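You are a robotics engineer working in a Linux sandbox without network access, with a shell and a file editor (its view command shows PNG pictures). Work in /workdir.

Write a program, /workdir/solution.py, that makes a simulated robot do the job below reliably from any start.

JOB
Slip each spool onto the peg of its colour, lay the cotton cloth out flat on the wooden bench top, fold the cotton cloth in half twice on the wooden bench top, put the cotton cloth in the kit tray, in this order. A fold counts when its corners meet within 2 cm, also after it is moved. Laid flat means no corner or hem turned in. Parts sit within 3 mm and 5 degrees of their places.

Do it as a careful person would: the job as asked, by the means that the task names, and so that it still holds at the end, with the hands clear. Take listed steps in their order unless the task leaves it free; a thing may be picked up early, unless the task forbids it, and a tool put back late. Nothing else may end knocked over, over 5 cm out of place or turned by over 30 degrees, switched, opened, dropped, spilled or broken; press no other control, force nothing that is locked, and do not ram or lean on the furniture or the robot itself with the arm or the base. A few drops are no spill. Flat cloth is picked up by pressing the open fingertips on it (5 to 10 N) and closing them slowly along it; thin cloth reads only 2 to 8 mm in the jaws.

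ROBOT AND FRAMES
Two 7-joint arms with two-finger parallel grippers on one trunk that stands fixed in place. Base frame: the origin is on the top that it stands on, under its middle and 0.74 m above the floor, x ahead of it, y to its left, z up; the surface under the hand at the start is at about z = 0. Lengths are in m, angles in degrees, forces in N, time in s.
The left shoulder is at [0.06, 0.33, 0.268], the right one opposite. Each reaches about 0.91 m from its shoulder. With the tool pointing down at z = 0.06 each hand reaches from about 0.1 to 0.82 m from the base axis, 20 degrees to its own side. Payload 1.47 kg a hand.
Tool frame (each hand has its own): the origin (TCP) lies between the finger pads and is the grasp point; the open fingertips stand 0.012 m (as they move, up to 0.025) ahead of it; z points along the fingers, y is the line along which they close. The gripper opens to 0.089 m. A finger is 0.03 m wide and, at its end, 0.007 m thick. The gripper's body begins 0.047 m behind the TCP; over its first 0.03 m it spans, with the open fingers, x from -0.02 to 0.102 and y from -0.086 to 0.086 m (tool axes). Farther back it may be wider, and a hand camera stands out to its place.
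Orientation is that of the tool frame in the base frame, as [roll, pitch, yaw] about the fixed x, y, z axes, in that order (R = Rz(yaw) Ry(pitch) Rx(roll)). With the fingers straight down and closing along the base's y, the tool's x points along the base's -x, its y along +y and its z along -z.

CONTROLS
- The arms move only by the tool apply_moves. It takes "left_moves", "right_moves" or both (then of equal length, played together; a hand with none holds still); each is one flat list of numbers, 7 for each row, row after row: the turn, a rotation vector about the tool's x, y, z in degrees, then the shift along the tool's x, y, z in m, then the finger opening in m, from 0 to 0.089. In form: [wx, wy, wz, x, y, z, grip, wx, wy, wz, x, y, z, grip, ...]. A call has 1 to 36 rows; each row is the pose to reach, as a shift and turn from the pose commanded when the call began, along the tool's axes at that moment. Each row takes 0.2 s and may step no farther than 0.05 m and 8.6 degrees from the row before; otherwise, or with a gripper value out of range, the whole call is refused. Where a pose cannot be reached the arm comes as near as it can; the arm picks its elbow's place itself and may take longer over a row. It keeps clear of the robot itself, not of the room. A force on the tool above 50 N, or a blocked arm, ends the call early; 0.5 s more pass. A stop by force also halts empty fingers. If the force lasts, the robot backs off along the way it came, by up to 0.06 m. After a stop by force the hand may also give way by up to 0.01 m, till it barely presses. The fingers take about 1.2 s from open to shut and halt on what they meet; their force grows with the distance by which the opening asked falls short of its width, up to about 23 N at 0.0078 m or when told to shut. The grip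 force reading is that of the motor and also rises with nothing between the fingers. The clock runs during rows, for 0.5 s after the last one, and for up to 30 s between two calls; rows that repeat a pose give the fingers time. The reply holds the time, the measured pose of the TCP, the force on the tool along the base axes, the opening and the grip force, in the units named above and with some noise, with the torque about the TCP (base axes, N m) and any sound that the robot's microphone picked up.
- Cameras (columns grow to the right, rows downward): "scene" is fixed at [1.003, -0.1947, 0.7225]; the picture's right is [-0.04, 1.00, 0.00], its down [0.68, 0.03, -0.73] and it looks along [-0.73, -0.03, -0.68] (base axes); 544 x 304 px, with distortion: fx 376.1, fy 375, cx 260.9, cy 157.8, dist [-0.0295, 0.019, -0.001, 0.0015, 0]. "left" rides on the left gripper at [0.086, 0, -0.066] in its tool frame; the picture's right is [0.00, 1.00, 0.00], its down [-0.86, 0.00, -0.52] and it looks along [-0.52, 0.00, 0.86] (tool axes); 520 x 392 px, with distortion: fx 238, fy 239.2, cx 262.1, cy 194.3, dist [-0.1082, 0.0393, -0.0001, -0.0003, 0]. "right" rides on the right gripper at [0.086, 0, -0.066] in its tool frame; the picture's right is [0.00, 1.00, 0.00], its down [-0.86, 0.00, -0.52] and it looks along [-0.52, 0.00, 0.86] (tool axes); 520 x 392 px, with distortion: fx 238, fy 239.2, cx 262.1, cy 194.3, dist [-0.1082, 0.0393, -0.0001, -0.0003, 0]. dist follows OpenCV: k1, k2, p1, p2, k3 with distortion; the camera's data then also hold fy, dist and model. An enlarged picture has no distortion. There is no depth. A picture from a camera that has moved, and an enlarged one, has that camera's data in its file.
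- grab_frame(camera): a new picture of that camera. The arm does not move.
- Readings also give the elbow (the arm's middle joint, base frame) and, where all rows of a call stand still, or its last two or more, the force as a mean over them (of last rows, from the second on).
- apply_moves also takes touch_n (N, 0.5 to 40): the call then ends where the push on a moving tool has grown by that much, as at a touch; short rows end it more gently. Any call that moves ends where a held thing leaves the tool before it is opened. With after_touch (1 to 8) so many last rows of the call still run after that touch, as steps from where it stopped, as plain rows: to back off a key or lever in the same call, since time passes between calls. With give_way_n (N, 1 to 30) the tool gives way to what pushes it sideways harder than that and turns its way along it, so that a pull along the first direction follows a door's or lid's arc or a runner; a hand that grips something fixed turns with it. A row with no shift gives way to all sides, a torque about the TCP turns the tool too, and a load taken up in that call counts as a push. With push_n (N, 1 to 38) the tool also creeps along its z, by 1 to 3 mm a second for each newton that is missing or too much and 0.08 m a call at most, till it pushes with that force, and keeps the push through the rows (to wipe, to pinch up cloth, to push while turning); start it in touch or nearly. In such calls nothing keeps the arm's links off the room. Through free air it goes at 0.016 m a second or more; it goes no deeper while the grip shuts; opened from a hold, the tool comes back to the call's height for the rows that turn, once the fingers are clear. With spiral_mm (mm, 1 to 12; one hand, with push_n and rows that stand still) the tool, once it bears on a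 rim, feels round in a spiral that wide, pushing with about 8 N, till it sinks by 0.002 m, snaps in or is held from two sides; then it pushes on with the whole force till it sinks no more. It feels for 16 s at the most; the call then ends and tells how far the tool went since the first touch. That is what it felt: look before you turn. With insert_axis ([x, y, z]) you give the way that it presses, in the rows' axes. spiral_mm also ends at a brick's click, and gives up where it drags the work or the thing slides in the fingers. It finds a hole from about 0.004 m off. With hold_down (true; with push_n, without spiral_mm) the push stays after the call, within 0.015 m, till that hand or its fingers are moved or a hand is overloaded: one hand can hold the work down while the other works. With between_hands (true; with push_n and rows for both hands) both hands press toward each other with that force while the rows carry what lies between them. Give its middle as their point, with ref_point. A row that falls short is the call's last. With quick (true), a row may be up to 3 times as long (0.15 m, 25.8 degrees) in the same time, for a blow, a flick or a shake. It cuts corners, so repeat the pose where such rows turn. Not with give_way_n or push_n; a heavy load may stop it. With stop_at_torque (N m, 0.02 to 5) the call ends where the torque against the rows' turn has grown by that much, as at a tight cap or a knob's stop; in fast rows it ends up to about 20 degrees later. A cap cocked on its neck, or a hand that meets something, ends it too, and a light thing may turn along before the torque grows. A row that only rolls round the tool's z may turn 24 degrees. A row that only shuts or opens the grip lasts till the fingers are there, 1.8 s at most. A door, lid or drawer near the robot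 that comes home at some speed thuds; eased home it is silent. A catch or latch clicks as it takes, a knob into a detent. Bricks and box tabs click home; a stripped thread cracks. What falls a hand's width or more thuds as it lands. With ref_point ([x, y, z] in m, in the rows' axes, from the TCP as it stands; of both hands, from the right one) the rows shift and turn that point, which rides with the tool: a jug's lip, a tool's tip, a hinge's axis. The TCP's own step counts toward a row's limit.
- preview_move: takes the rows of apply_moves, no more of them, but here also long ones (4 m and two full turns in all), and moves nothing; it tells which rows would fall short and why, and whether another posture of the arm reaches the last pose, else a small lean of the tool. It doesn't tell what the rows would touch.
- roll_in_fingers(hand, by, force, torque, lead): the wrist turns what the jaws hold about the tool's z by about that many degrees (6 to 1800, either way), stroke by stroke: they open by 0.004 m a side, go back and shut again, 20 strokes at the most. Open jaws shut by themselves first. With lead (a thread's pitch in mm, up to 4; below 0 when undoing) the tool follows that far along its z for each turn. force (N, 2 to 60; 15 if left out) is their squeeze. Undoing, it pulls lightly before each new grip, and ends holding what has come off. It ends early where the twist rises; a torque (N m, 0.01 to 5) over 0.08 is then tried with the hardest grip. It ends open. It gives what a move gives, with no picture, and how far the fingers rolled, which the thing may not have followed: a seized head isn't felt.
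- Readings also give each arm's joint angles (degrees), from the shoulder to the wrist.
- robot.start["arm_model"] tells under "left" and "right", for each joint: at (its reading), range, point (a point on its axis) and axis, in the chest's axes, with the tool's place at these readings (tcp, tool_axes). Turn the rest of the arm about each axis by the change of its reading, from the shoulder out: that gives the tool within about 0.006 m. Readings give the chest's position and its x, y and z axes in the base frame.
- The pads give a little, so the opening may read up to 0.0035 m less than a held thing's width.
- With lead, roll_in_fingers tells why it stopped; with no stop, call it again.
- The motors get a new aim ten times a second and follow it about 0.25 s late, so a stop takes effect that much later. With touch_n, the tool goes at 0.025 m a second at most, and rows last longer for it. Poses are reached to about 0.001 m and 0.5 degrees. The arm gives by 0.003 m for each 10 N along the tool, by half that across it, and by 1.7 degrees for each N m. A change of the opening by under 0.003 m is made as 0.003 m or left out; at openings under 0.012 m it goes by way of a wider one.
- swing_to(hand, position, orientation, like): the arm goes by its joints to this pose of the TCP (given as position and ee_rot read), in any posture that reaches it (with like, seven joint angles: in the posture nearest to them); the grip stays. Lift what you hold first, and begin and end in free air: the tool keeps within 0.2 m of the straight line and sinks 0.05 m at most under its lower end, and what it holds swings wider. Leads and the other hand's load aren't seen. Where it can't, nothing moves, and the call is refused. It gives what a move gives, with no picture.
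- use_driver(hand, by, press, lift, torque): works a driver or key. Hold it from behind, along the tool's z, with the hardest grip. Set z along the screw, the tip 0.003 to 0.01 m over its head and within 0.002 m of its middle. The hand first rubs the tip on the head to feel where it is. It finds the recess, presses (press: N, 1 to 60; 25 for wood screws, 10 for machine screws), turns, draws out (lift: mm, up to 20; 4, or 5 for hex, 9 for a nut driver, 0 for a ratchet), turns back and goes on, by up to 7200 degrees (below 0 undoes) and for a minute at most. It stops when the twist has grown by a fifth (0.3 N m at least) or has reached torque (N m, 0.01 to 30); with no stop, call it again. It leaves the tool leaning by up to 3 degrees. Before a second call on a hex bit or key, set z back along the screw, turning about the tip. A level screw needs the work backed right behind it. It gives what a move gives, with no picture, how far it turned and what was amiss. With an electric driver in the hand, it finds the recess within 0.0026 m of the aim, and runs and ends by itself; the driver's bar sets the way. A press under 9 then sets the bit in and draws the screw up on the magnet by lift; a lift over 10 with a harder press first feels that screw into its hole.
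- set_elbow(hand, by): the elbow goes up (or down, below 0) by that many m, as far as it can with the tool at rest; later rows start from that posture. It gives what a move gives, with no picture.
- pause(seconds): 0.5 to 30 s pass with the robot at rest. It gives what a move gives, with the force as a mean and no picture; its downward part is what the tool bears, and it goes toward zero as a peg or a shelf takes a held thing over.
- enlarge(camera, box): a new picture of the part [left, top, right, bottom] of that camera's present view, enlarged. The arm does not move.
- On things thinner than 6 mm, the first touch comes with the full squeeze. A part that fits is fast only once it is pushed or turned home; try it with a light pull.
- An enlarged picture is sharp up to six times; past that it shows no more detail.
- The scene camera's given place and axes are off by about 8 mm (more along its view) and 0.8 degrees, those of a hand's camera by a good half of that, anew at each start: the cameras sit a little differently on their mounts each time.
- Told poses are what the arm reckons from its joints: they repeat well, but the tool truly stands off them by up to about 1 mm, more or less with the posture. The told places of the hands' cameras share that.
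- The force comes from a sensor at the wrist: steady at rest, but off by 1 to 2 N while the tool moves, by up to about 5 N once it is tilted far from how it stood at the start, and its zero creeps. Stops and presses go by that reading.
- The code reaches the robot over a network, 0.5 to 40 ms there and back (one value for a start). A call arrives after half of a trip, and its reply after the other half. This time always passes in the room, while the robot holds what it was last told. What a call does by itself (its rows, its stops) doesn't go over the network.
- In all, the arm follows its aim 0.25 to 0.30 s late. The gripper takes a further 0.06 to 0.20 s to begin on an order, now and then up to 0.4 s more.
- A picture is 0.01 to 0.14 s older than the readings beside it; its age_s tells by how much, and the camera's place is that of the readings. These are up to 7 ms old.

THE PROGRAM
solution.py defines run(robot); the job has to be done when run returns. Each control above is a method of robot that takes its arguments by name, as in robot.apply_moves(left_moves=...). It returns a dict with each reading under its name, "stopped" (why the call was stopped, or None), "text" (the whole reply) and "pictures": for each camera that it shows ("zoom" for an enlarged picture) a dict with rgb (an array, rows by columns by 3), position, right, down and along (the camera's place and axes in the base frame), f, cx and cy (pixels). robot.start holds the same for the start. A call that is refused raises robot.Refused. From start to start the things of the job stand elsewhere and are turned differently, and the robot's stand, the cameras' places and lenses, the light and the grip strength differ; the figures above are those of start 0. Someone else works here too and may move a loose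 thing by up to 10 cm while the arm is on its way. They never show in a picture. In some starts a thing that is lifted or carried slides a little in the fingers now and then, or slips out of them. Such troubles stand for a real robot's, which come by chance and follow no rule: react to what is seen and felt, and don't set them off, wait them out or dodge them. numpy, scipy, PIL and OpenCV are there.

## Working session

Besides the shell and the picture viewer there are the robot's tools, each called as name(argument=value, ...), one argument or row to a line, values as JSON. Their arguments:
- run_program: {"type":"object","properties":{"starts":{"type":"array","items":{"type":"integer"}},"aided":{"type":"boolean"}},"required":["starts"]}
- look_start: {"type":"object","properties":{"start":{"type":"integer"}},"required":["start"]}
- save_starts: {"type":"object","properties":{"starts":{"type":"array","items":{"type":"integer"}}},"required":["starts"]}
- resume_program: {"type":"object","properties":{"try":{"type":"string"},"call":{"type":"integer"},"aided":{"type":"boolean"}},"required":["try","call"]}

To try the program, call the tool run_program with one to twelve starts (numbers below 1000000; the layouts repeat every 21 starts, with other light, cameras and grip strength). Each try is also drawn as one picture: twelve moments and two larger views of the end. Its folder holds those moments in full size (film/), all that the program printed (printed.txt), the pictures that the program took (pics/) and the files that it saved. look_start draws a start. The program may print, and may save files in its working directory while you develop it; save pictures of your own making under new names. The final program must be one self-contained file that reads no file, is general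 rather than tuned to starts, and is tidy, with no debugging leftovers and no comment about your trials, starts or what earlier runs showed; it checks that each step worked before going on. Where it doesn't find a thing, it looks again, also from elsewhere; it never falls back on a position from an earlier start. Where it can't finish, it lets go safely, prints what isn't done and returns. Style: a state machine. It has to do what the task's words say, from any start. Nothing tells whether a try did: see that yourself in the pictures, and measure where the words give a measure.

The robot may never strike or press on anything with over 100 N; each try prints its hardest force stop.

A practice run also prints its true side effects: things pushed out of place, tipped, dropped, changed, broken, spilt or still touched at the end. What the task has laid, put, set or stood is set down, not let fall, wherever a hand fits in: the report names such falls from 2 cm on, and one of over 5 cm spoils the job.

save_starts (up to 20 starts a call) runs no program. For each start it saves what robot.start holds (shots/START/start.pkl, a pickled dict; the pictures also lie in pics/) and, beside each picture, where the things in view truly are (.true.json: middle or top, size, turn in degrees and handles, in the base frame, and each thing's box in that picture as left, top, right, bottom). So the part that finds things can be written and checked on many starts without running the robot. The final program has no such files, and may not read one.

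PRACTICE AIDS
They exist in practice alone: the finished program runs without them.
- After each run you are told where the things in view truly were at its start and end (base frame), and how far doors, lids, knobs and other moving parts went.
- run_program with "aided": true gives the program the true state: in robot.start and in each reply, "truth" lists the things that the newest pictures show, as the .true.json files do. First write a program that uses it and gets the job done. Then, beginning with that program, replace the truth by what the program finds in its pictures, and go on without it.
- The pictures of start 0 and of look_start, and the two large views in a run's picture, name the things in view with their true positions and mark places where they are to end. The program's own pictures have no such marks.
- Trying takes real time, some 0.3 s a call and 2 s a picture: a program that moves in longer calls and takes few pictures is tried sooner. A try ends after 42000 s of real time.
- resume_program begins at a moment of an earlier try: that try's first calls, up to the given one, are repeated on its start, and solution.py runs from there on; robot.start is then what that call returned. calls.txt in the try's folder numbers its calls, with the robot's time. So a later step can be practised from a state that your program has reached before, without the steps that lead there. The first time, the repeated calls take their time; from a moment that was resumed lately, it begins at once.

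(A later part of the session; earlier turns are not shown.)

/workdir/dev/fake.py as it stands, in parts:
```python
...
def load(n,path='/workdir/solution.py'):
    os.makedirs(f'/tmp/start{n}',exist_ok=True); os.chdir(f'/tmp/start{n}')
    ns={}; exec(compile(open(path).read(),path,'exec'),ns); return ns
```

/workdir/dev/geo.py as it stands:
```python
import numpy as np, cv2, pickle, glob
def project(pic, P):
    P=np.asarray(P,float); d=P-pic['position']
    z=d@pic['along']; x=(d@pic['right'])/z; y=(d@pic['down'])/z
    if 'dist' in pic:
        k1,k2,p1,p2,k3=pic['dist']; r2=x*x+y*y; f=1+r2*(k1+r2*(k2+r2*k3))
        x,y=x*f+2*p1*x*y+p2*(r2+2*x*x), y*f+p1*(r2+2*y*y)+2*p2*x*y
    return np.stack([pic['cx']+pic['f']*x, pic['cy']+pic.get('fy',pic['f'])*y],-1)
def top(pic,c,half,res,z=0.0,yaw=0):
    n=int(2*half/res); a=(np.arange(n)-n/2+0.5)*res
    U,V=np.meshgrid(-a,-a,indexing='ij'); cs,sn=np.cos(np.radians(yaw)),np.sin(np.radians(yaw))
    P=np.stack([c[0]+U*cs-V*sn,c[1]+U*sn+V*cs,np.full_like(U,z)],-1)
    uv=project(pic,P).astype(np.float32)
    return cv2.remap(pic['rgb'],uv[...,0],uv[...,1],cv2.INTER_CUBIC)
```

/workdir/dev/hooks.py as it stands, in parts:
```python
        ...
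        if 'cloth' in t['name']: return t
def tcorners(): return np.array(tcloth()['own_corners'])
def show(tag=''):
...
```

```bash
cd /workdir; cat runs/010_start20/log.txt | cut -c1-230; echo; cat runs/010_start41/log.txt | cut -c1-230 | tail -22; echo;  cat runs/010_start251/log.txt | cut -c1-230 | tail -n +18
```

```text
  [1] t=3.6 l p=[0.4008, 0.3, 0.3304] o=[-180, 0, 0] F=[0.1, 0.2, 0.0] w=0.0887 gf=0.0 j=[5, -27, 0, 126, 0, 81, 5]  
  [2] t=7.3 r p=[0.3999, -0.3002, 0.33] o=[-180, 0, 0] F=[0.1, 0.5, -0.1] w=0.0887 gf=0.0 j=[4, -27, 0, 126, 0, 81, 5]  
  [3] t=8.3 l p=[0.4193, 0.3001, 0.4004] o=[180, 14, 0] F=[0.1, -0.1, 0.4] w=0.0887 gf=0.0 j=[5, -33, 0, 123, -1, 76, 5]  
  [3] t=8.3 r p=[0.42, -0.3004, 0.4001] o=[-180, 14, 0] F=[0.1, 0.0, -0.1] w=0.0887 gf=0.1 j=[4, -33, 1, 123, 0, 76, 5]  
  [6] t=10.9 l p=[0.3999, 0.2403, 0.2994] o=[-110, 5, 15] F=[0.4, 0.0, 0.1] w=0.0887 gf=0.0 j=[-11, -29, 29, 130, -2, 75, 86]  
  [6] t=10.9 r p=[0.3998, -0.2399, 0.2989] o=[110, 5, -15] F=[0.0, 0.1, -0.1] w=0.0887 gf=0.0 j=[-12, -29, 30, 130, -2, 75, 86]  
  [9] t=15.4 l p=[0.4398, 0.3591, 0.3006] o=[110, 0, -15] F=[-0.1, -0.1, -0.2] w=0.0887 gf=0.1 j=[11, -19, -21, 123, 8, 76, -80]  
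  [9] t=15.4 r p=[0.4404, -0.3607, 0.3002] o=[-110, 0, 15] F=[-0.5, 0.3, 0.7] w=0.0887 gf=0.0 j=[10, -18, -21, 123, 9, 77, -82]  
VAR bis 0.04 0.025 0
  [12] t=19.6 r p=[0.3626, -0.3651, 0.0296] o=[141, 0, 0] F=[-0.1, 0.0, -0.3] w=0.0496 gf=0.2 j=[-10, -5, 4, 162, 1, 22, 32]  
  [13] t=21.9 r p=[0.3656, -0.3647, 0.0259] o=[141, 0, 0] F=[1.2, 0.8, 4.8] w=0.0015 gf=27.9 j=[-10, -3, 4, 162, 0, 21, 33] push_n=6 
  [14] t=22.7 r p=[0.3824, -0.3752, 0.0529] o=[141, 0, 0] F=[0.3, 0.3, -0.3] w=0.0015 gf=28.2 j=[-11, -6, 3, 158, 0, 29, 32]  
  [15] t=25.1 l p=[0.3493, 0.0002, 0.2203] o=[120, 0, 0] F=[0.2, 0.6, -0.2] w=0.0887 gf=0.0 j=[26, -6, 22, 124, 2, 61, -13]  
  [16] t=27.4 l p=[0.2449, -0.2108, 0.0292] o=[113, 0, 0] F=[0.3, 0.4, -0.1] w=0.05 gf=0.2 j=[49, 38, 25, 103, -22, 44, 18]  
  [17] t=29.8 l p=[0.2444, -0.2121, 0.0253] o=[113, 0, 0] F=[-1.3, 0.5, 6.8] w=0.0 gf=22.8 j=[49, 38, 25, 103, -22, 43, 19] push_n=6 
  [18] t=31.1 l p=[0.2524, -0.2015, 0.1019] o=[113, 0, 0] F=[0.2, 0.3, -0.4] w=0.0 gf=22.7 j=[45, 29, 28, 103, -17, 52, 15]  STOP row 3 (left hand): the held thing left the tool; the commanded pose is now the 
  [18] t=31.1 r p=[0.386, -0.3689, 0.1067] o=[141, 0, 0] F=[-0.1, -0.1, -0.2] w=0.0015 gf=28.3 j=[-10, -16, 4, 155, 1, 41, 32]  STOP row 3 (left hand): the held thing left the tool; the commanded pose is now the 
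TROUBLE stopped in row 3 (left hand): the held thing left the tool; the commanded pose is now the measured one
real 171.13088822364807

  [14] t=22.6 r p=[0.3831, -0.3756, 0.0533] o=[140, 0, 0] F=[0.2, 0.0, 0.4] w=0.0016 gf=27.7 j=[-12, -6, 4, 158, 1, 28, 31]  
  [15] t=25.8 l p=[0.351, 0.0014, 0.2191] o=[120, 0, 0] F=[0.2, 0.0, -0.7] w=0.0888 gf=0.0 j=[25, -6, 22, 124, 2, 61, -13]  
  [16] t=28.9 l p=[0.2444, -0.2116, 0.0292] o=[113, 0, 0] F=[0.1, 0.2, 0.1] w=0.0505 gf=0.0 j=[49, 38, 25, 103, -22, 44, 19]  
  [17] t=31.3 l p=[0.2449, -0.2128, 0.0244] o=[113, 0, 0] F=[-0.5, 1.3, 6.5] w=0.0 gf=22.4 j=[49, 39, 25, 102, -22, 44, 19] push_n=6 
  [18] t=36.5 l p=[0.601, 0.06, 0.3805] o=[135, 30, 0] F=[-0.1, 0.4, -0.2] w=0.0 gf=22.6 j=[15, 5, 17, 96, -21, 55, -5]  
  [18] t=36.5 r p=[0.6008, -0.1989, 0.3847] o=[-135, 30, 0] F=[0.4, -0.3, 0.3] w=0.0016 gf=28.1 j=[3, -7, 12, 110, -9, 48, -25]  
  [19] t=39.4 l p=[0.6005, 0.1198, 0.3811] o=[135, 30, 0] F=[0.4, 0.1, -0.6] w=0.0 gf=23.0 j=[11, -1, 14, 103, -16, 51, -13] touch_n=1.2 
span 0.31880000000000003 [ 0.4  0.1 -0.6] [ 0.1 -0.4  0.2]
TRUE taut call 19 ([[0.469, -0.198, 0.001], [0.659, -0.244, 0.097], [0.619, -0.182, 0.384], [0.639, -0.2, 0.051]], 0.13, 0.384)
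  [20] t=43.6 l p=[0.2653, 0.0863, 0.0312] o=[135, 0, 0] F=[0.2, 0.2, -0.2] w=0.0 gf=22.5 j=[26, -3, 24, 160, 4, 23, 2]  
  [20] t=43.6 r p=[0.2658, -0.2249, 0.0311] o=[-135, 0, 0] F=[0.0, -0.1, 0.2] w=0.0016 gf=27.8 j=[18, -21, 12, 177, 11, 24, -25]  
TRUE down call 20 ([[0.444, -0.21, 0.001], [0.466, -0.349, 0.001], [0.282, -0.209, 0.022], [0.535, -0.273, 0.001]], 0.29, 0.051)
hands [0.2653 0.0863 0.0312] [ 0.2658 -0.2249  0.0311]
  [21] t=46.9 l p=[0.359, 0.1288, 0.2199] o=[135, 0, 0] F=[-0.3, 0.0, -0.2] w=0.04 gf=0.1 j=[21, -21, 12, 139, 4, 62, -15]  
  [21] t=46.9 r p=[0.3594, -0.27, 0.2192] o=[-135, 0, 0] F=[0.1, 0.0, -0.2] w=0.0397 gf=0.1 j=[8, -32, 3, 148, 2, 65, -35]  
TRUE laid call 21 ([[0.444, -0.21, 0.001], [0.467, -0.349, 0.001], [0.278, -0.202, 0.016], [0.536, -0.273, 0.001]], 0.3, 0.051)
  [22] t=49.6 l p=[0.3796, 0.3002, 0.2996] o=[180, 0, 0] F=[-0.1, 0.0, -0.3] w=0.04 gf=0.2 j=[4, -31, 1, 134, 0, 77, 5]  
  [22] t=49.6 r p=[0.38, -0.0904, 0.4006] o=[-180, 16, 0] F=[-0.1, -0.2, 0.1] w=0.0888 gf=0.1 j=[2, -29, 30, 116, 6, 76, 29]  
  [24] t=52.0 l p=[0.4502, 0.1511, 0.2507] o=[180, 0, 0] F=[0.3, 0.3, -0.6] w=0.04 gf=0.0 j=[9, -9, 14, 122, 2, 66, 23]  
  [24] t=52.0 r p=[0.4494, -0.2486, 0.2508] o=[180, 0, 0] F=[0.1, -0.4, -0.1] w=0.0888 gf=0.0 j=[-4, -15, 15, 128, 4, 66, 8]  
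TROUBLE no safe path
real 339.03541135787964

  [19] t=38.9 l p=[0.5998, 0.0923, 0.3803] o=[135, 30, 0] F=[0.1, -1.4, 1.6] w=0.0017 gf=26.9 j=[13, 2, 16, 100, -18, 53, -9] touch_n=1.2 STOP row 2 (left hand): the force on the tool changed by as much as was asked; the c
span 0.2922 [ 0.1 -1.4  1.6] [0.5 0.9 0.2]
TRUE taut call 19 ([[0.579, 0.099, 0.098], [0.582, -0.227, 0.093], [0.618, -0.185, 0.384], [0.592, 0.111, 0.342]], 0.11, 0.384)
  [20] t=42.5 l p=[0.2662, 0.0726, 0.0317] o=[135, 0, 0] F=[1.5, -0.4, 3.7] w=0.0017 gf=26.6 j=[26, -1, 25, 158, 1, 23, 6]  
  [20] t=42.5 r p=[0.2647, -0.2133, 0.0312] o=[-135, 0, 0] F=[0.6, 0.5, 0.8] w=0.0017 gf=27.2 j=[20, -20, 14, 176, 11, 24, -22]  
TRUE down call 20 ([[0.496, 0.096, 0.001], [0.481, -0.239, 0.001], [0.28, -0.198, 0.021], [0.238, 0.082, 0.007]], 0.71, 0.026)
hands [0.2662 0.0726 0.0317] [ 0.2647 -0.2133  0.0312]
  [21] t=45.8 l p=[0.3611, 0.1299, 0.218] o=[135, 0, 0] F=[0.2, 0.1, 0.0] w=0.0396 gf=0.0 j=[21, -21, 12, 139, 5, 62, -15]  
  [21] t=45.8 r p=[0.3604, -0.2696, 0.219] o=[-136, 0, 0] F=[0.0, 0.1, 0.0] w=0.0396 gf=0.0 j=[11, -32, 0, 148, 1, 65, -34]  
TRUE laid call 21 ([[0.48, 0.098, 0.001], [0.467, -0.237, 0.001], [0.302, -0.237, 0.002], [0.275, 0.073, 0.004]], 0.74, 0.031)
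  [22] t=48.6 l p=[0.3802, 0.2995, 0.2989] o=[180, 0, 0] F=[0.0, 0.1, -0.1] w=0.0396 gf=0.1 j=[4, -31, 1, 134, 1, 77, 4]  
  [22] t=48.6 r p=[0.3798, -0.0911, 0.3992] o=[-180, 16, 0] F=[0.5, -0.2, 0.1] w=0.0884 gf=0.1 j=[4, -29, 28, 117, 5, 75, 30]  
  [24] t=50.9 l p=[0.4514, 0.1518, 0.2516] o=[180, 0, 0] F=[0.1, 0.2, -0.1] w=0.0396 gf=0.1 j=[9, -9, 14, 122, 2, 66, 22]  
  [24] t=50.9 r p=[0.4497, -0.2493, 0.2508] o=[-180, 0, 0] F=[0.3, 0.6, -0.3] w=0.0884 gf=0.0 j=[-2, -15, 12, 128, 3, 66, 8]  
  [25] t=53.8 l p=[0.458, 0.0693, 0.0284] o=[178, 0, 0] F=[0.0, -0.1, 0.0] w=0.0396 gf=0.0 j=[17, 22, 16, 127, -11, 33, 39]  
  [25] t=53.8 r p=[0.4481, -0.2066, 0.0289] o=[178, 0, 0] F=[0.2, 0.1, 0.1] w=0.0399 gf=0.1 j=[2, 11, 15, 142, -6, 28, 25]  
  [26] t=60.0 l p=[0.4601, 0.0671, 0.026] o=[178, 0, 0] F=[-0.3, -0.6, 6.4] w=0.0007 gf=0.4 j=[17, 22, 16, 127, -11, 32, 39] push_n=6 
  [26] t=60.0 r p=[0.4498, -0.2056, 0.0258] o=[178, 0, 0] F=[-0.5, 1.4, 6.0] w=0.0023 gf=5.5 j=[2, 12, 15, 142, -6, 27, 24] push_n=6 
weak ['left', 'right']
  [27] t=61.9 l p=[0.4604, 0.0669, 0.0259] o=[178, 0, 0] F=[0.2, 0.0, 1.1] w=0.0 gf=20.7 j=[17, 22, 16, 126, -11, 32, 39]  
  [27] t=61.9 r p=[0.45, -0.2055, 0.0259] o=[178, 0, 0] F=[0.3, -0.2, 0.8] w=0.002 gf=26.4 j=[2, 12, 15, 142, -6, 26, 24]  
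  [28] t=62.7 l p=[0.4584, 0.0689, 0.0659] o=[178, 0, 0] F=[0.0, 0.0, 0.4] w=0.0 gf=20.5 j=[16, 16, 18, 126, -8, 38, 37]  
  [28] t=62.7 r p=[0.4472, -0.2066, 0.0669] o=[178, 0, 0] F=[0.4, 0.0, 0.0] w=0.002 gf=27.5 j=[1, 5, 17, 142, -3, 34, 22]  
PINCH par 0.04 0.02 0.03 att 0 w0 [0.0, 0.002] w [0.0, 0.002] gf [20.5, 27.5] rel [[37.0, 0.0, -65.0], [29.0, 9.0, -52.0]]
  [29] t=64.6 l p=[0.4579, 0.0681, 0.0999] o=[178, 0, 0] F=[0.4, 0.2, -0.3] w=0.0399 gf=0.1 j=[15, 12, 19, 125, -6, 43, 35]  
  [29] t=64.6 r p=[0.4472, -0.2063, 0.1005] o=[178, 0, 0] F=[0.1, 0.0, 0.0] w=0.0399 gf=0.1 j=[1, 0, 17, 140, 0, 40, 20]  
  [30] t=67.3 l p=[0.4636, 0.045, 0.0294] o=[-143, 0, 0] F=[0.0, 0.2, -0.2] w=0.0502 gf=0.1 j=[23, 24, 12, 123, -9, 35, 79]  
  [30] t=67.3 r p=[0.4322, -0.1828, 0.0285] o=[127, 0, 0] F=[0.2, -0.2, 0.4] w=0.0502 gf=0.0 j=[4, 10, 17, 143, -7, 27, 79]  
  [31] t=73.4 l p=[0.4645, 0.0436, 0.0262] o=[-143, 0, 0] F=[0.3, -0.7, 6.2] w=0.0026 gf=2.8 j=[23, 24, 12, 123, -9, 34, 79] push_n=6 
  [31] t=73.4 r p=[0.434, -0.1821, 0.026] o=[127, 0, 0] F=[0.0, 1.7, 6.0] w=0.0043 gf=4.0 j=[4, 11, 17, 143, -7, 26, 79] push_n=6 
weak ['left', 'right']
  [32] t=79.8 l p=[0.4646, 0.043, 0.0259] o=[-143, 0, 0] F=[0.0, -2.4, 1.7] w=0.0023 gf=10.7 j=[23, 24, 12, 123, -9, 34, 79]  
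  [32] t=79.8 r p=[0.4343, -0.1811, 0.0266] o=[127, 0, 1] F=[0.6, 2.4, 2.5] w=0.002 gf=6.8 j=[3, 11, 17, 143, -6, 26, 79]  
weak ['left', 'right']
  [33] t=85.9 l p=[0.4647, 0.0431, 0.026] o=[-143, 0, 0] F=[-0.1, -2.2, 0.6] w=0.002 gf=13.9 j=[23, 24, 12, 123, -9, 34, 79]  
  [33] t=85.9 r p=[0.4345, -0.1812, 0.0262] o=[127, 0, 0] F=[0.5, 1.9, 0.5] w=0.0017 gf=17.3 j=[4, 11, 17, 143, -7, 26, 80]  
  [34] t=86.7 l p=[0.4632, 0.0441, 0.0663] o=[-143, 0, 0] F=[-0.4, -3.5, 0.3] w=0.0023 gf=13.2 j=[22, 19, 13, 122, -7, 40, 77]  
  [34] t=86.7 r p=[0.4319, -0.1822, 0.0665] o=[127, 0, 0] F=[0.9, 3.7, 0.0] w=0.0017 gf=17.2 j=[3, 4, 19, 143, -2, 33, 76]  
PINCH par 0.04 0.02 0.03 att 1 w0 [0.002, 0.0017] w [0.0023, 0.0017] gf [13.2, 17.2] rel [[37.0, 13.0, -14.0], [20.0, -25.0, -66.0]]
  [35] t=89.2 l p=[0.5989, 0.0573, 0.3851] o=[-143, 30, 0] F=[0.5, -6.4, 1.7] w=0.002 gf=26.7 j=[20, 5, 13, 96, -20, 55, 77]  
  [35] t=89.2 r p=[0.601, -0.1954, 0.3842] o=[127, 30, 0] F=[0.3, 6.0, -0.1] w=0.0017 gf=16.3 j=[-1, -6, 16, 109, -8, 49, 72]  
  [36] t=90.2 l p=[0.5984, 0.0569, 0.3849] o=[-143, 30, 0] F=[0.6, -3.7, 1.5] w=0.002 gf=27.0 j=[20, 5, 13, 96, -20, 55, 77] touch_n=1.2 STOP row 1 (left hand): the force on the tool changed by as much as was asked; the c
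span 0.2498 [ 0.6 -3.7  1.5] [0.2 3.5 0. ]
TRUE taut call 36 ([[0.639, 0.066, 0.387], [0.638, -0.19, 0.289], [0.626, -0.244, 0.084], [0.568, 0.064, 0.075]], 0.14, 0.387)
  [37] t=93.8 l p=[0.267, 0.0529, 0.0308] o=[-143, 0, 0] F=[0.9, -2.1, 1.5] w=0.002 gf=26.5 j=[30, 2, 22, 155, -2, 24, 91]  
  [37] t=93.8 r p=[0.2658, -0.1948, 0.0317] o=[127, 0, 0] F=[0.6, 2.4, 1.6] w=0.0017 gf=15.7 j=[17, -18, 22, 174, 16, 24, 76]  
TRUE down call 37 ([[0.3, 0.075, 0.008], [0.309, -0.173, 0.021], [0.51, -0.257, 0.001], [0.461, 0.053, 0.001]], 0.66, 0.038)
hands [0.267  0.0529 0.0308] [ 0.2658 -0.1948  0.0317]
  [38] t=97.2 l p=[0.3601, 0.1298, 0.2192] o=[-143, 0, 0] F=[0.1, -0.2, -0.2] w=0.0399 gf=0.3 j=[23, -21, 10, 139, 4, 62, 68]  
  [38] t=97.2 r p=[0.3594, -0.269, 0.219] o=[127, 0, 0] F=[0.3, 0.1, 0.1] w=0.0396 gf=0.2 j=[5, -32, 6, 148, 3, 65, 62]  
TRUE laid call 38 ([[0.295, 0.079, 0.001], [0.323, -0.17, 0.016], [0.51, -0.255, 0.001], [0.459, 0.056, 0.001]], 0.66, 0.035)
  [39] t=99.4 l p=[0.3797, 0.3005, 0.3003] o=[180, 0, 0] F=[0.2, -0.1, -0.2] w=0.0399 gf=0.1 j=[23, -32, -14, 134, -7, 78, 12]  
  [39] t=99.4 r p=[0.3797, -0.0898, 0.3995] o=[-180, 16, 0] F=[0.5, -0.2, 0.2] w=0.0888 gf=0.0 j=[20, -26, 17, 116, -2, 75, 37]  
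  [41] t=101.7 l p=[0.4505, 0.1505, 0.2503] o=[-180, 0, 0] F=[0.6, -0.5, -0.5] w=0.0399 gf=0.0 j=[29, -8, -4, 122, -1, 66, 25]  
  [41] t=101.7 r p=[0.4504, -0.2499, 0.2507] o=[-180, 0, 0] F=[0.3, 0.0, 0.2] w=0.0888 gf=0.0 j=[13, -14, -2, 128, 0, 66, 12]  
  [42] t=104.6 l p=[0.4449, 0.0222, 0.0291] o=[-171, 0, 0] F=[0.2, -0.1, -0.2] w=0.0399 gf=0.1 j=[38, 23, 1, 123, -1, 34, 49]  
  [42] t=104.6 r p=[0.486, -0.2296, 0.0288] o=[-171, 0, 0] F=[0.2, 0.2, 0.6] w=0.0396 gf=0.1 j=[14, 15, -1, 136, 0, 29, 5]  
  [43] t=110.8 l p=[0.4455, 0.021, 0.0259] o=[-171, 0, 0] F=[0.4, -0.4, 6.6] w=0.0007 gf=26.9 j=[38, 23, 1, 123, -1, 33, 49] push_n=6 
  [43] t=110.8 r p=[0.4875, -0.228, 0.0261] o=[-171, 0, 0] F=[-0.4, 1.7, 5.5] w=0.0033 gf=8.4 j=[14, 16, 0, 136, 0, 28, 4] push_n=6 
weak ['right']
  [44] t=113.1 r p=[0.4873, -0.2262, 0.0268] o=[-171, 0, 0] F=[0.1, 2.2, 0.1] w=0.0017 gf=26.9 j=[14, 16, 0, 136, 0, 28, 4]  
  [45] t=113.9 l p=[0.4438, 0.0218, 0.0668] o=[-171, 0, 0] F=[0.3, -1.7, 0.0] w=0.0007 gf=27.0 j=[38, 18, 1, 123, -1, 39, 48]  
  [45] t=113.9 r p=[0.4857, -0.2288, 0.0657] o=[-171, 0, 0] F=[0.1, 1.3, -0.2] w=0.0017 gf=27.2 j=[14, 10, 0, 135, 0, 35, 4]  
PINCH par 0.04 0.02 0.03 att 0 w0 [0.0007, 0.0017] w [0.0007, 0.0017] gf [27.0, 27.2] rel [[18.0, 14.0, -66.0], [32.0, -6.0, -23.0]]
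  [46] t=116.2 l p=[0.4446, 0.0233, 0.1] o=[-171, 0, 0] F=[0.5, -0.2, -0.2] w=0.0396 gf=0.0 j=[37, 14, 1, 122, -1, 44, 48]  
  [46] t=116.2 r p=[0.4862, -0.2298, 0.1007] o=[-171, 0, 0] F=[0.3, -0.1, 0.2] w=0.0396 gf=0.3 j=[14, 5, 0, 134, 0, 41, 4]  
  [47] t=120.9 l p=[0.442, 0.0158, 0.0285] o=[56, 0, 0] F=[0.3, -0.3, 0.0] w=0.0488 gf=0.1 j=[22, 24, 17, 122, -12, 35, -76]  
  [47] t=120.9 r p=[0.4866, -0.2204, 0.0286] o=[146, 0, 0] F=[0.4, 0.1, 0.4] w=0.0485 gf=0.0 j=[16, 16, -2, 135, 1, 30, 48]  
  [48] t=127.1 l p=[0.4437, 0.0128, 0.026] o=[56, 0, 0] F=[0.1, -2.0, 6.1] w=0.0036 gf=4.7 j=[22, 25, 17, 122, -12, 34, -76] push_n=6 
  [48] t=127.1 r p=[0.4882, -0.2181, 0.0261] o=[146, 0, 0] F=[-0.6, 2.8, 7.3] w=0.0033 gf=5.7 j=[16, 16, -1, 135, 1, 28, 47] push_n=6 
weak ['left', 'right']
  [49] t=133.8 l p=[0.4442, 0.0113, 0.0261] o=[56, 0, -1] F=[0.7, -1.7, 0.2] w=0.0017 gf=14.6 j=[23, 25, 17, 122, -12, 34, -76]  
  [49] t=133.8 r p=[0.488, -0.2167, 0.027] o=[146, 0, 1] F=[-0.1, 1.7, 0.8] w=0.0026 gf=9.0 j=[16, 16, -1, 135, 2, 29, 47]  
weak ['right']
  [50] t=140.2 r p=[0.4881, -0.2171, 0.0268] o=[146, 0, 1] F=[0.1, 1.1, 0.3] w=0.0023 gf=9.8 j=[16, 16, -1, 135, 2, 29, 47]  
weak ['right']
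  [51] t=146.1 r p=[0.4882, -0.2171, 0.0269] o=[146, 0, 1] F=[0.1, 0.9, 0.1] w=0.0023 gf=12.3 j=[16, 16, -1, 135, 2, 29, 47]  
  [52] t=146.9 l p=[0.4421, 0.014, 0.0668] o=[56, 0, 0] F=[0.5, -2.5, 0.2] w=0.0017 gf=14.7 j=[21, 20, 19, 122, -10, 40, -78]  
  [52] t=146.9 r p=[0.4863, -0.2185, 0.0656] o=[146, 0, 0] F=[0.0, 2.7, -0.4] w=0.0026 gf=12.6 j=[16, 10, -2, 134, 1, 36, 49]  
PINCH par 0.04 0.02 0.03 att 1 w0 [0.0017, 0.0023] w [0.0017, 0.0026] gf [14.7, 12.6] rel [[12.0, 24.0, -66.0], [29.0, -23.0, -5.0]]
  [53] t=149.4 l p=[0.5986, 0.053, 0.3849] o=[55, 30, 0] F=[-0.2, -9.3, 1.4] w=0.002 gf=14.7 j=[15, 6, 18, 95, -20, 56, -84]  
  [53] t=149.4 r p=[0.5997, -0.1944, 0.3858] o=[146, 30, 1] F=[0.7, 8.4, 0.4] w=0.0026 gf=13.5 j=[15, -6, 2, 109, -9, 48, 55]  
  [54] t=150.4 l p=[0.5967, 0.0518, 0.3856] o=[55, 30, -1] F=[-0.1, -4.2, 1.2] w=0.0017 gf=14.5 j=[15, 5, 18, 96, -20, 55, -85] touch_n=1.2 STOP row 1 (left hand): the force on the tool changed by as much as was asked; the c
span 0.24319999999999997 [-0.1 -4.2  1.2] [0.8 3.7 0.4]
TRUE taut call 54 ([[0.633, 0.048, 0.222], [0.556, -0.161, 0.081], [0.624, -0.221, 0.389], [0.6, 0.061, 0.283]], 0.16, 0.389)
  [55] t=153.9 l p=[0.2671, 0.0505, 0.0324] o=[56, 0, 0] F=[0.6, -3.3, 1.3] w=0.0017 gf=14.9 j=[26, 2, 27, 154, -2, 24, -70]  
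  [55] t=153.9 r p=[0.2668, -0.1909, 0.0321] o=[146, 0, 0] F=[0.8, 3.6, 0.2] w=0.0023 gf=26.7 j=[27, -16, 9, 173, 6, 23, 64]  
TRUE down call 55 ([[0.361, 0.016, 0.005], [0.479, -0.158, 0.001], [0.291, -0.22, 0.022], [0.305, 0.075, 0.016]], 0.46, 0.036)
hands [0.2671 0.0505 0.0324] [ 0.2668 -0.1909  0.0321]
  [56] t=157.2 l p=[0.3596, 0.1286, 0.2174] o=[55, 0, 1] F=[0.2, -0.1, -0.3] w=0.0396 gf=0.2 j=[21, -20, 12, 139, 4, 62, -95]  
  [56] t=157.2 r p=[0.36, -0.2696, 0.2189] o=[146, 0, 0] F=[0.0, 0.0, 0.1] w=0.0403 gf=0.0 j=[18, -32, -6, 148, -3, 65, 49]  
TRUE laid call 56 ([[0.361, 0.015, 0.005], [0.474, -0.16, 0.001], [0.29, -0.219, 0.016], [0.321, 0.066, 0.001]], 0.48, 0.028)
  [57] t=161.2 l p=[0.3797, 0.3004, 0.2997] o=[-180, 0, 0] F=[0.3, -0.1, 0.1] w=0.0396 gf=0.1 j=[-12, -32, 14, 134, 8, 78, -2]  
  [57] t=161.2 r p=[0.3784, -0.0896, 0.4005] o=[-180, 16, 0] F=[0.4, -0.2, 0.1] w=0.0888 gf=0.0 j=[31, -25, 9, 116, -7, 76, 41]  
  [59] t=163.6 l p=[0.4504, 0.1514, 0.2498] o=[-180, 0, 0] F=[-0.1, 0.0, 0.0] w=0.0396 gf=0.1 j=[-8, -10, 31, 123, 6, 66, 20]  
  [59] t=163.6 r p=[0.4506, -0.2503, 0.2491] o=[-180, 0, 0] F=[0.4, 0.0, 0.0] w=0.0888 gf=0.0 j=[24, -15, -11, 129, -3, 66, 14]  
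  [60] t=166.7 l p=[0.3603, -0.0214, 0.0293] o=[-147, 0, 0] F=[0.4, -0.1, -0.3] w=0.0396 gf=0.1 j=[11, 24, 38, 129, -26, 35, 101]  
  [60] t=166.7 r p=[0.4403, -0.1462, 0.0289] o=[-147, 0, 0] F=[0.3, -0.1, 0.3] w=0.0399 gf=0.0 j=[31, 13, -5, 139, 2, 28, -8]  
  [61] t=168.8 l p=[0.3615, -0.0228, 0.0265] o=[-147, 0, 0] F=[0.0, -0.3, 4.9] w=0.0017 gf=27.1 j=[12, 24, 37, 129, -26, 34, 101] push_n=6 
  [61] t=168.8 r p=[0.4432, -0.1429, 0.0298] o=[-147, 1, 0] F=[0.9, 1.9, 8.4] w=0.0079 gf=26.4 j=[30, 13, -4, 139, 2, 27, -9] push_n=6 
  [62] t=169.6 l p=[0.3604, -0.0221, 0.0667] o=[-147, 0, 0] F=[1.4, -2.8, -0.5] w=0.0017 gf=27.2 j=[8, 18, 42, 129, -19, 39, 96]  
  [62] t=169.6 r p=[0.4396, -0.1444, 0.0644] o=[-147, 0, 0] F=[-0.8, 2.7, 0.0] w=0.0026 gf=27.4 j=[31, 8, -5, 138, 1, 34, -8]  
PINCH par 0.04 0.02 0.03 att 0 w0 [0.0017, 0.0079] w [0.0017, 0.0026] gf [27.2, 27.4] rel [[12.0, 26.0, -35.0], [13.0, -8.0, -53.0]]
  [63] t=171.4 l p=[0.4698, 0.0558, 0.3112] o=[-147, 4, 0] F=[0.3, -0.2, 0.0] w=0.0 gf=21.1 j=[-5, 0, 40, 104, -2, 73, 68]  STOP row 7 (left hand): the held thing left the tool; the commanded pose is now the 
  [63] t=171.4 r p=[0.4717, -0.1962, 0.3112] o=[-147, 4, 0] F=[0.4, -0.1, -0.2] w=0.0023 gf=27.0 j=[26, -12, -7, 117, -3, 72, -13]  STOP row 7 (left hand): the held thing left the tool; the commanded pose is now the 
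TROUBLE stopped in row 7 (left hand): the held thing left the tool; the commanded pose is now the measured one
real 1681.0347175598145
```

View /workdir/runs/010_start251/film.png

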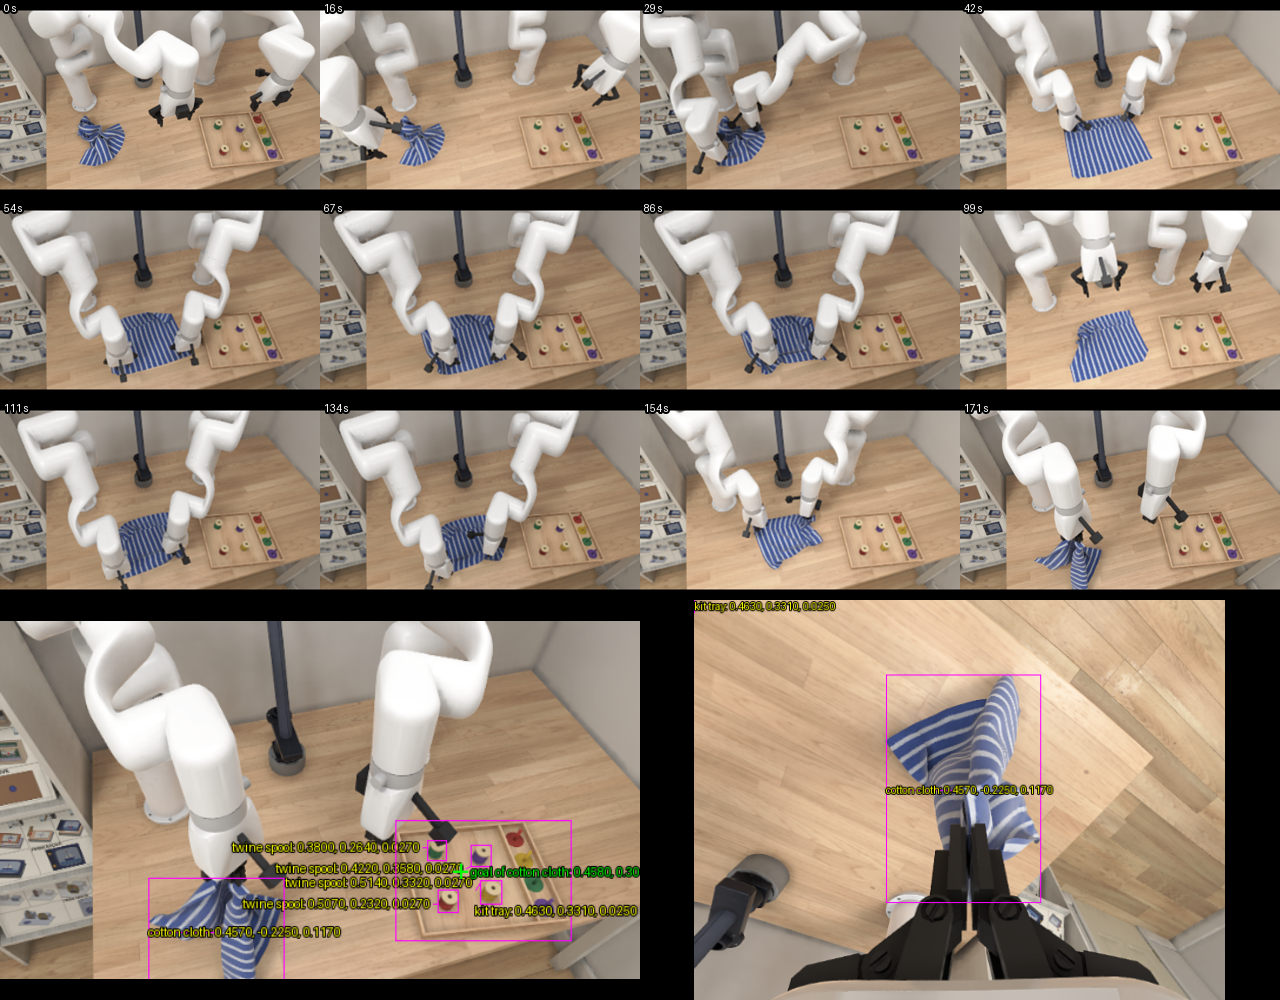

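```bash
cd /workdir; ls runs/010_start251 runs/010_start251/pics runs/010_start251/film | head -80; for s in 20 41 62 83 104 125 146 167 188 209 230 251; do grep '\[17\]' runs/010_start$s/log.txt | cut -c1-130; done
```

```text
runs/010_start251:
calls.txt
film
film.png
k004_survey_lleft.pkl
k005_survey_rright.pkl
k007_survey_lleft.pkl
k008_survey_rright.pkl
k010_survey_lleft.pkl
k011_survey_rright.pkl
k023_laid_zright.pkl
k040_laid_zright.pkl
k058_laid_zright.pkl
log.txt
pics
printed.txt
solution.py

runs/010_start251/film:
00_0s.png
01_16s.png
02_29s.png
03_42s.png
04_54s.png
05_67s.png
06_86s.png
07_99s.png
08_111s.png
09_134s.png
10_154s.png
11_171s.png

runs/010_start251/pics:
000_left.json
000_left.png
000_right.json
000_right.png
000_scene.json
000_scene.png
005_left.json
005_left.png
006_right.json
006_right.png
008_left.json
008_left.png
009_right.json
009_right.png
012_left.json
012_left.png
013_right.json
013_right.png
030_zoom.json
030_zoom.png
055_zoom.json
055_zoom.png
079_zoom.json
079_zoom.png
  [17] t=29.8 l p=[0.2444, -0.2121, 0.0253] o=[113, 0, 0] F=[-1.3, 0.5, 6.8] w=0.0 gf=22.8 j=[49, 38, 25, 103, -22, 43, 19] push_n
  [17] t=31.3 l p=[0.2449, -0.2128, 0.0244] o=[113, 0, 0] F=[-0.5, 1.3, 6.5] w=0.0 gf=22.4 j=[49, 39, 25, 102, -22, 44, 19] push_n
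  [17] t=30.5 l p=[0.2464, -0.2116, 0.0263] o=[113, 0, 0] F=[0.1, 0.9, 6.3] w=0.0 gf=21.6 j=[49, 38, 25, 103, -22, 44, 19] push_n=
  [17] t=30.9 l p=[0.2452, -0.2135, 0.0255] o=[113, 0, 0] F=[-0.1, -1.1, 4.6] w=0.0 gf=22.2 j=[49, 38, 25, 102, -22, 44, 19] push_
  [17] t=29.9 l p=[0.2463, -0.2111, 0.0257] o=[113, 0, 0] F=[1.2, 1.4, 6.2] w=0.0 gf=20.8 j=[49, 38, 24, 103, -21, 43, 18] push_n=
  [17] t=32.1 l p=[0.2458, -0.2122, 0.0252] o=[113, 0, 0] F=[-0.3, -0.4, 5.3] w=0.0 gf=22.6 j=[49, 38, 24, 103, -22, 44, 18] push_
  [17] t=30.6 l p=[0.2466, -0.2122, 0.0258] o=[113, 0, 0] F=[-1.2, 1.0, 7.2] w=0.0 gf=22.5 j=[49, 38, 25, 103, -22, 44, 18] push_n
  [17] t=31.8 l p=[0.2459, -0.2125, 0.0263] o=[114, 0, 0] F=[0.7, -0.7, 4.8] w=0.0 gf=18.0 j=[49, 38, 25, 103, -22, 44, 19] push_n
  [17] t=32.7 l p=[0.2453, -0.2126, 0.0256] o=[113, 0, 0] F=[0.8, 0.3, 6.2] w=0.0 gf=17.9 j=[50, 38, 24, 103, -21, 43, 18] push_n=
  [17] t=30.9 l p=[0.2465, -0.2121, 0.0254] o=[113, 0, 0] F=[0.2, 1.5, 6.7] w=0.0 gf=16.1 j=[49, 38, 25, 103, -22, 44, 18] push_n=
  [17] t=31.2 l p=[0.2454, -0.2128, 0.0256] o=[113, 0, 0] F=[0.9, -0.3, 5.5] w=0.0 gf=22.3 j=[49, 38, 25, 103, -22, 44, 18] push_n
  [17] t=31.6 l p=[0.2461, -0.2133, 0.0284] o=[113, 0, 0] F=[0.9, 1.7, 8.0] w=0.0017 gf=26.7 j=[49, 38, 25, 103, -22, 44, 19] push
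```

```bash
cd /workdir; python3 - <<'E'
import cv2,numpy as np
a=[cv2.imread(f'runs/010_start251/pics/{n}_zoom.png') for n in ('030','055','079')]
b=[cv2.imread(f'runs/010_start251/film/{n}.png') for n in ('03_42s','04_54s','05_67s')]
print(a[0].shape,b[0].shape)
b=[cv2.resize(x[100:304,120:390],(a[0].shape[1],a[0].shape[0]),interpolation=cv2.INTER_CUBIC) for x in b]
cv2.imwrite('dev/v.png',np.vstack([np.hstack(a),np.hstack(b)]))
E
```

```text
(392, 520, 3) (400, 640, 3)
```

View /workdir/dev/v.png

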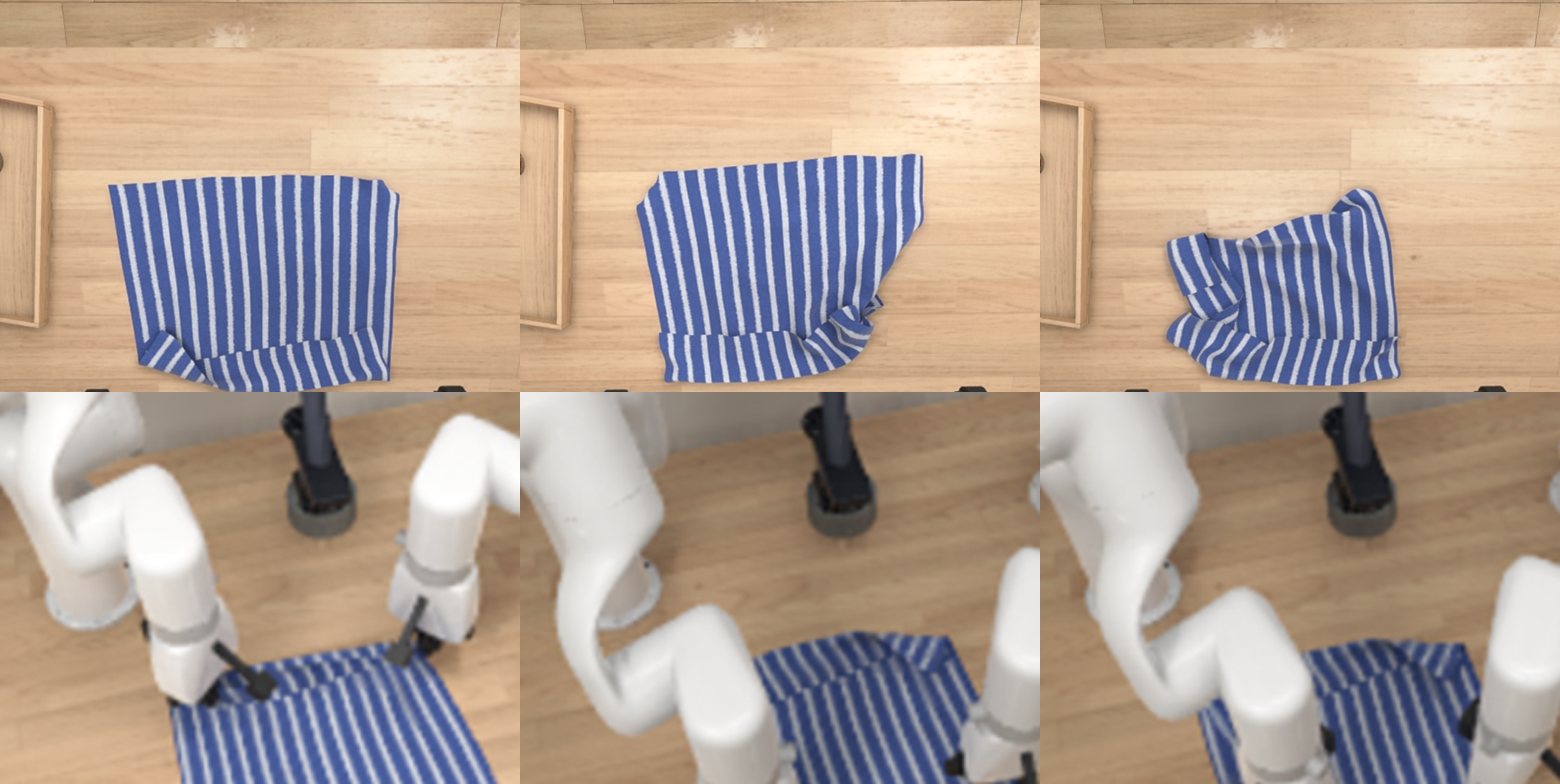

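```bash
cd /workdir
python3 - <<'E'
import sys; sys.path.insert(0,'dev')
from geo import *
ims=[]
for f in ['runs/010_start20/k005_survey_rright.pkl','runs/010_start251/k005_survey_rright.pkl']:
    d=pickle.load(open(f,'rb')); im=top(d['pic'],(0.29,-0.29),0.18,0.0005)
    c=[t for t in d['truth'] if 'cloth' in t['name']][0]; print(c)
    im=np.ascontiguousarray(im)
    for i,p in enumerate(c['own_corners']):
        u=int(360-(p[1]+0.29)/0.0005); v=int(360-(p[0]-0.29)/0.0005); cv2.circle(im,(u,v),4,(255,0,0),-1); cv2.putText(im,str(i),(u+5,v),0,0.6,(255,0,0),2)
    ims.append(im)
cv2.imwrite('dev/v.png',np.hstack(ims)[...,::-1])
E
```

```text
{'name': 'cotton cloth', 'centre': [0.284, -0.3, 0.026], 'corners': [[0.403, -0.237, 0.005], [0.233, -0.181, 0.001], [0.187, -0.368, 0.001], [0.389, -0.386, 0.002]], 'top_z': 0.084, 'own_corners': [[0.187, -0.368, 0.001], [0.284, -0.344, 0.02], [0.389, -0.386, 0.002], [0.233, -0.181, 0.001]], 'lies_open': 0.28}
{'name': 'cotton cloth', 'centre': [0.284, -0.3, 0.026], 'corners': [[0.403, -0.237, 0.005], [0.233, -0.181, 0.001], [0.187, -0.368, 0.001], [0.389, -0.386, 0.002]], 'top_z': 0.084, 'own_corners': [[0.187, -0.368, 0.001], [0.284, -0.344, 0.02], [0.389, -0.386, 0.002], [0.233, -0.181, 0.001]], 'lies_open': 0.28}
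```

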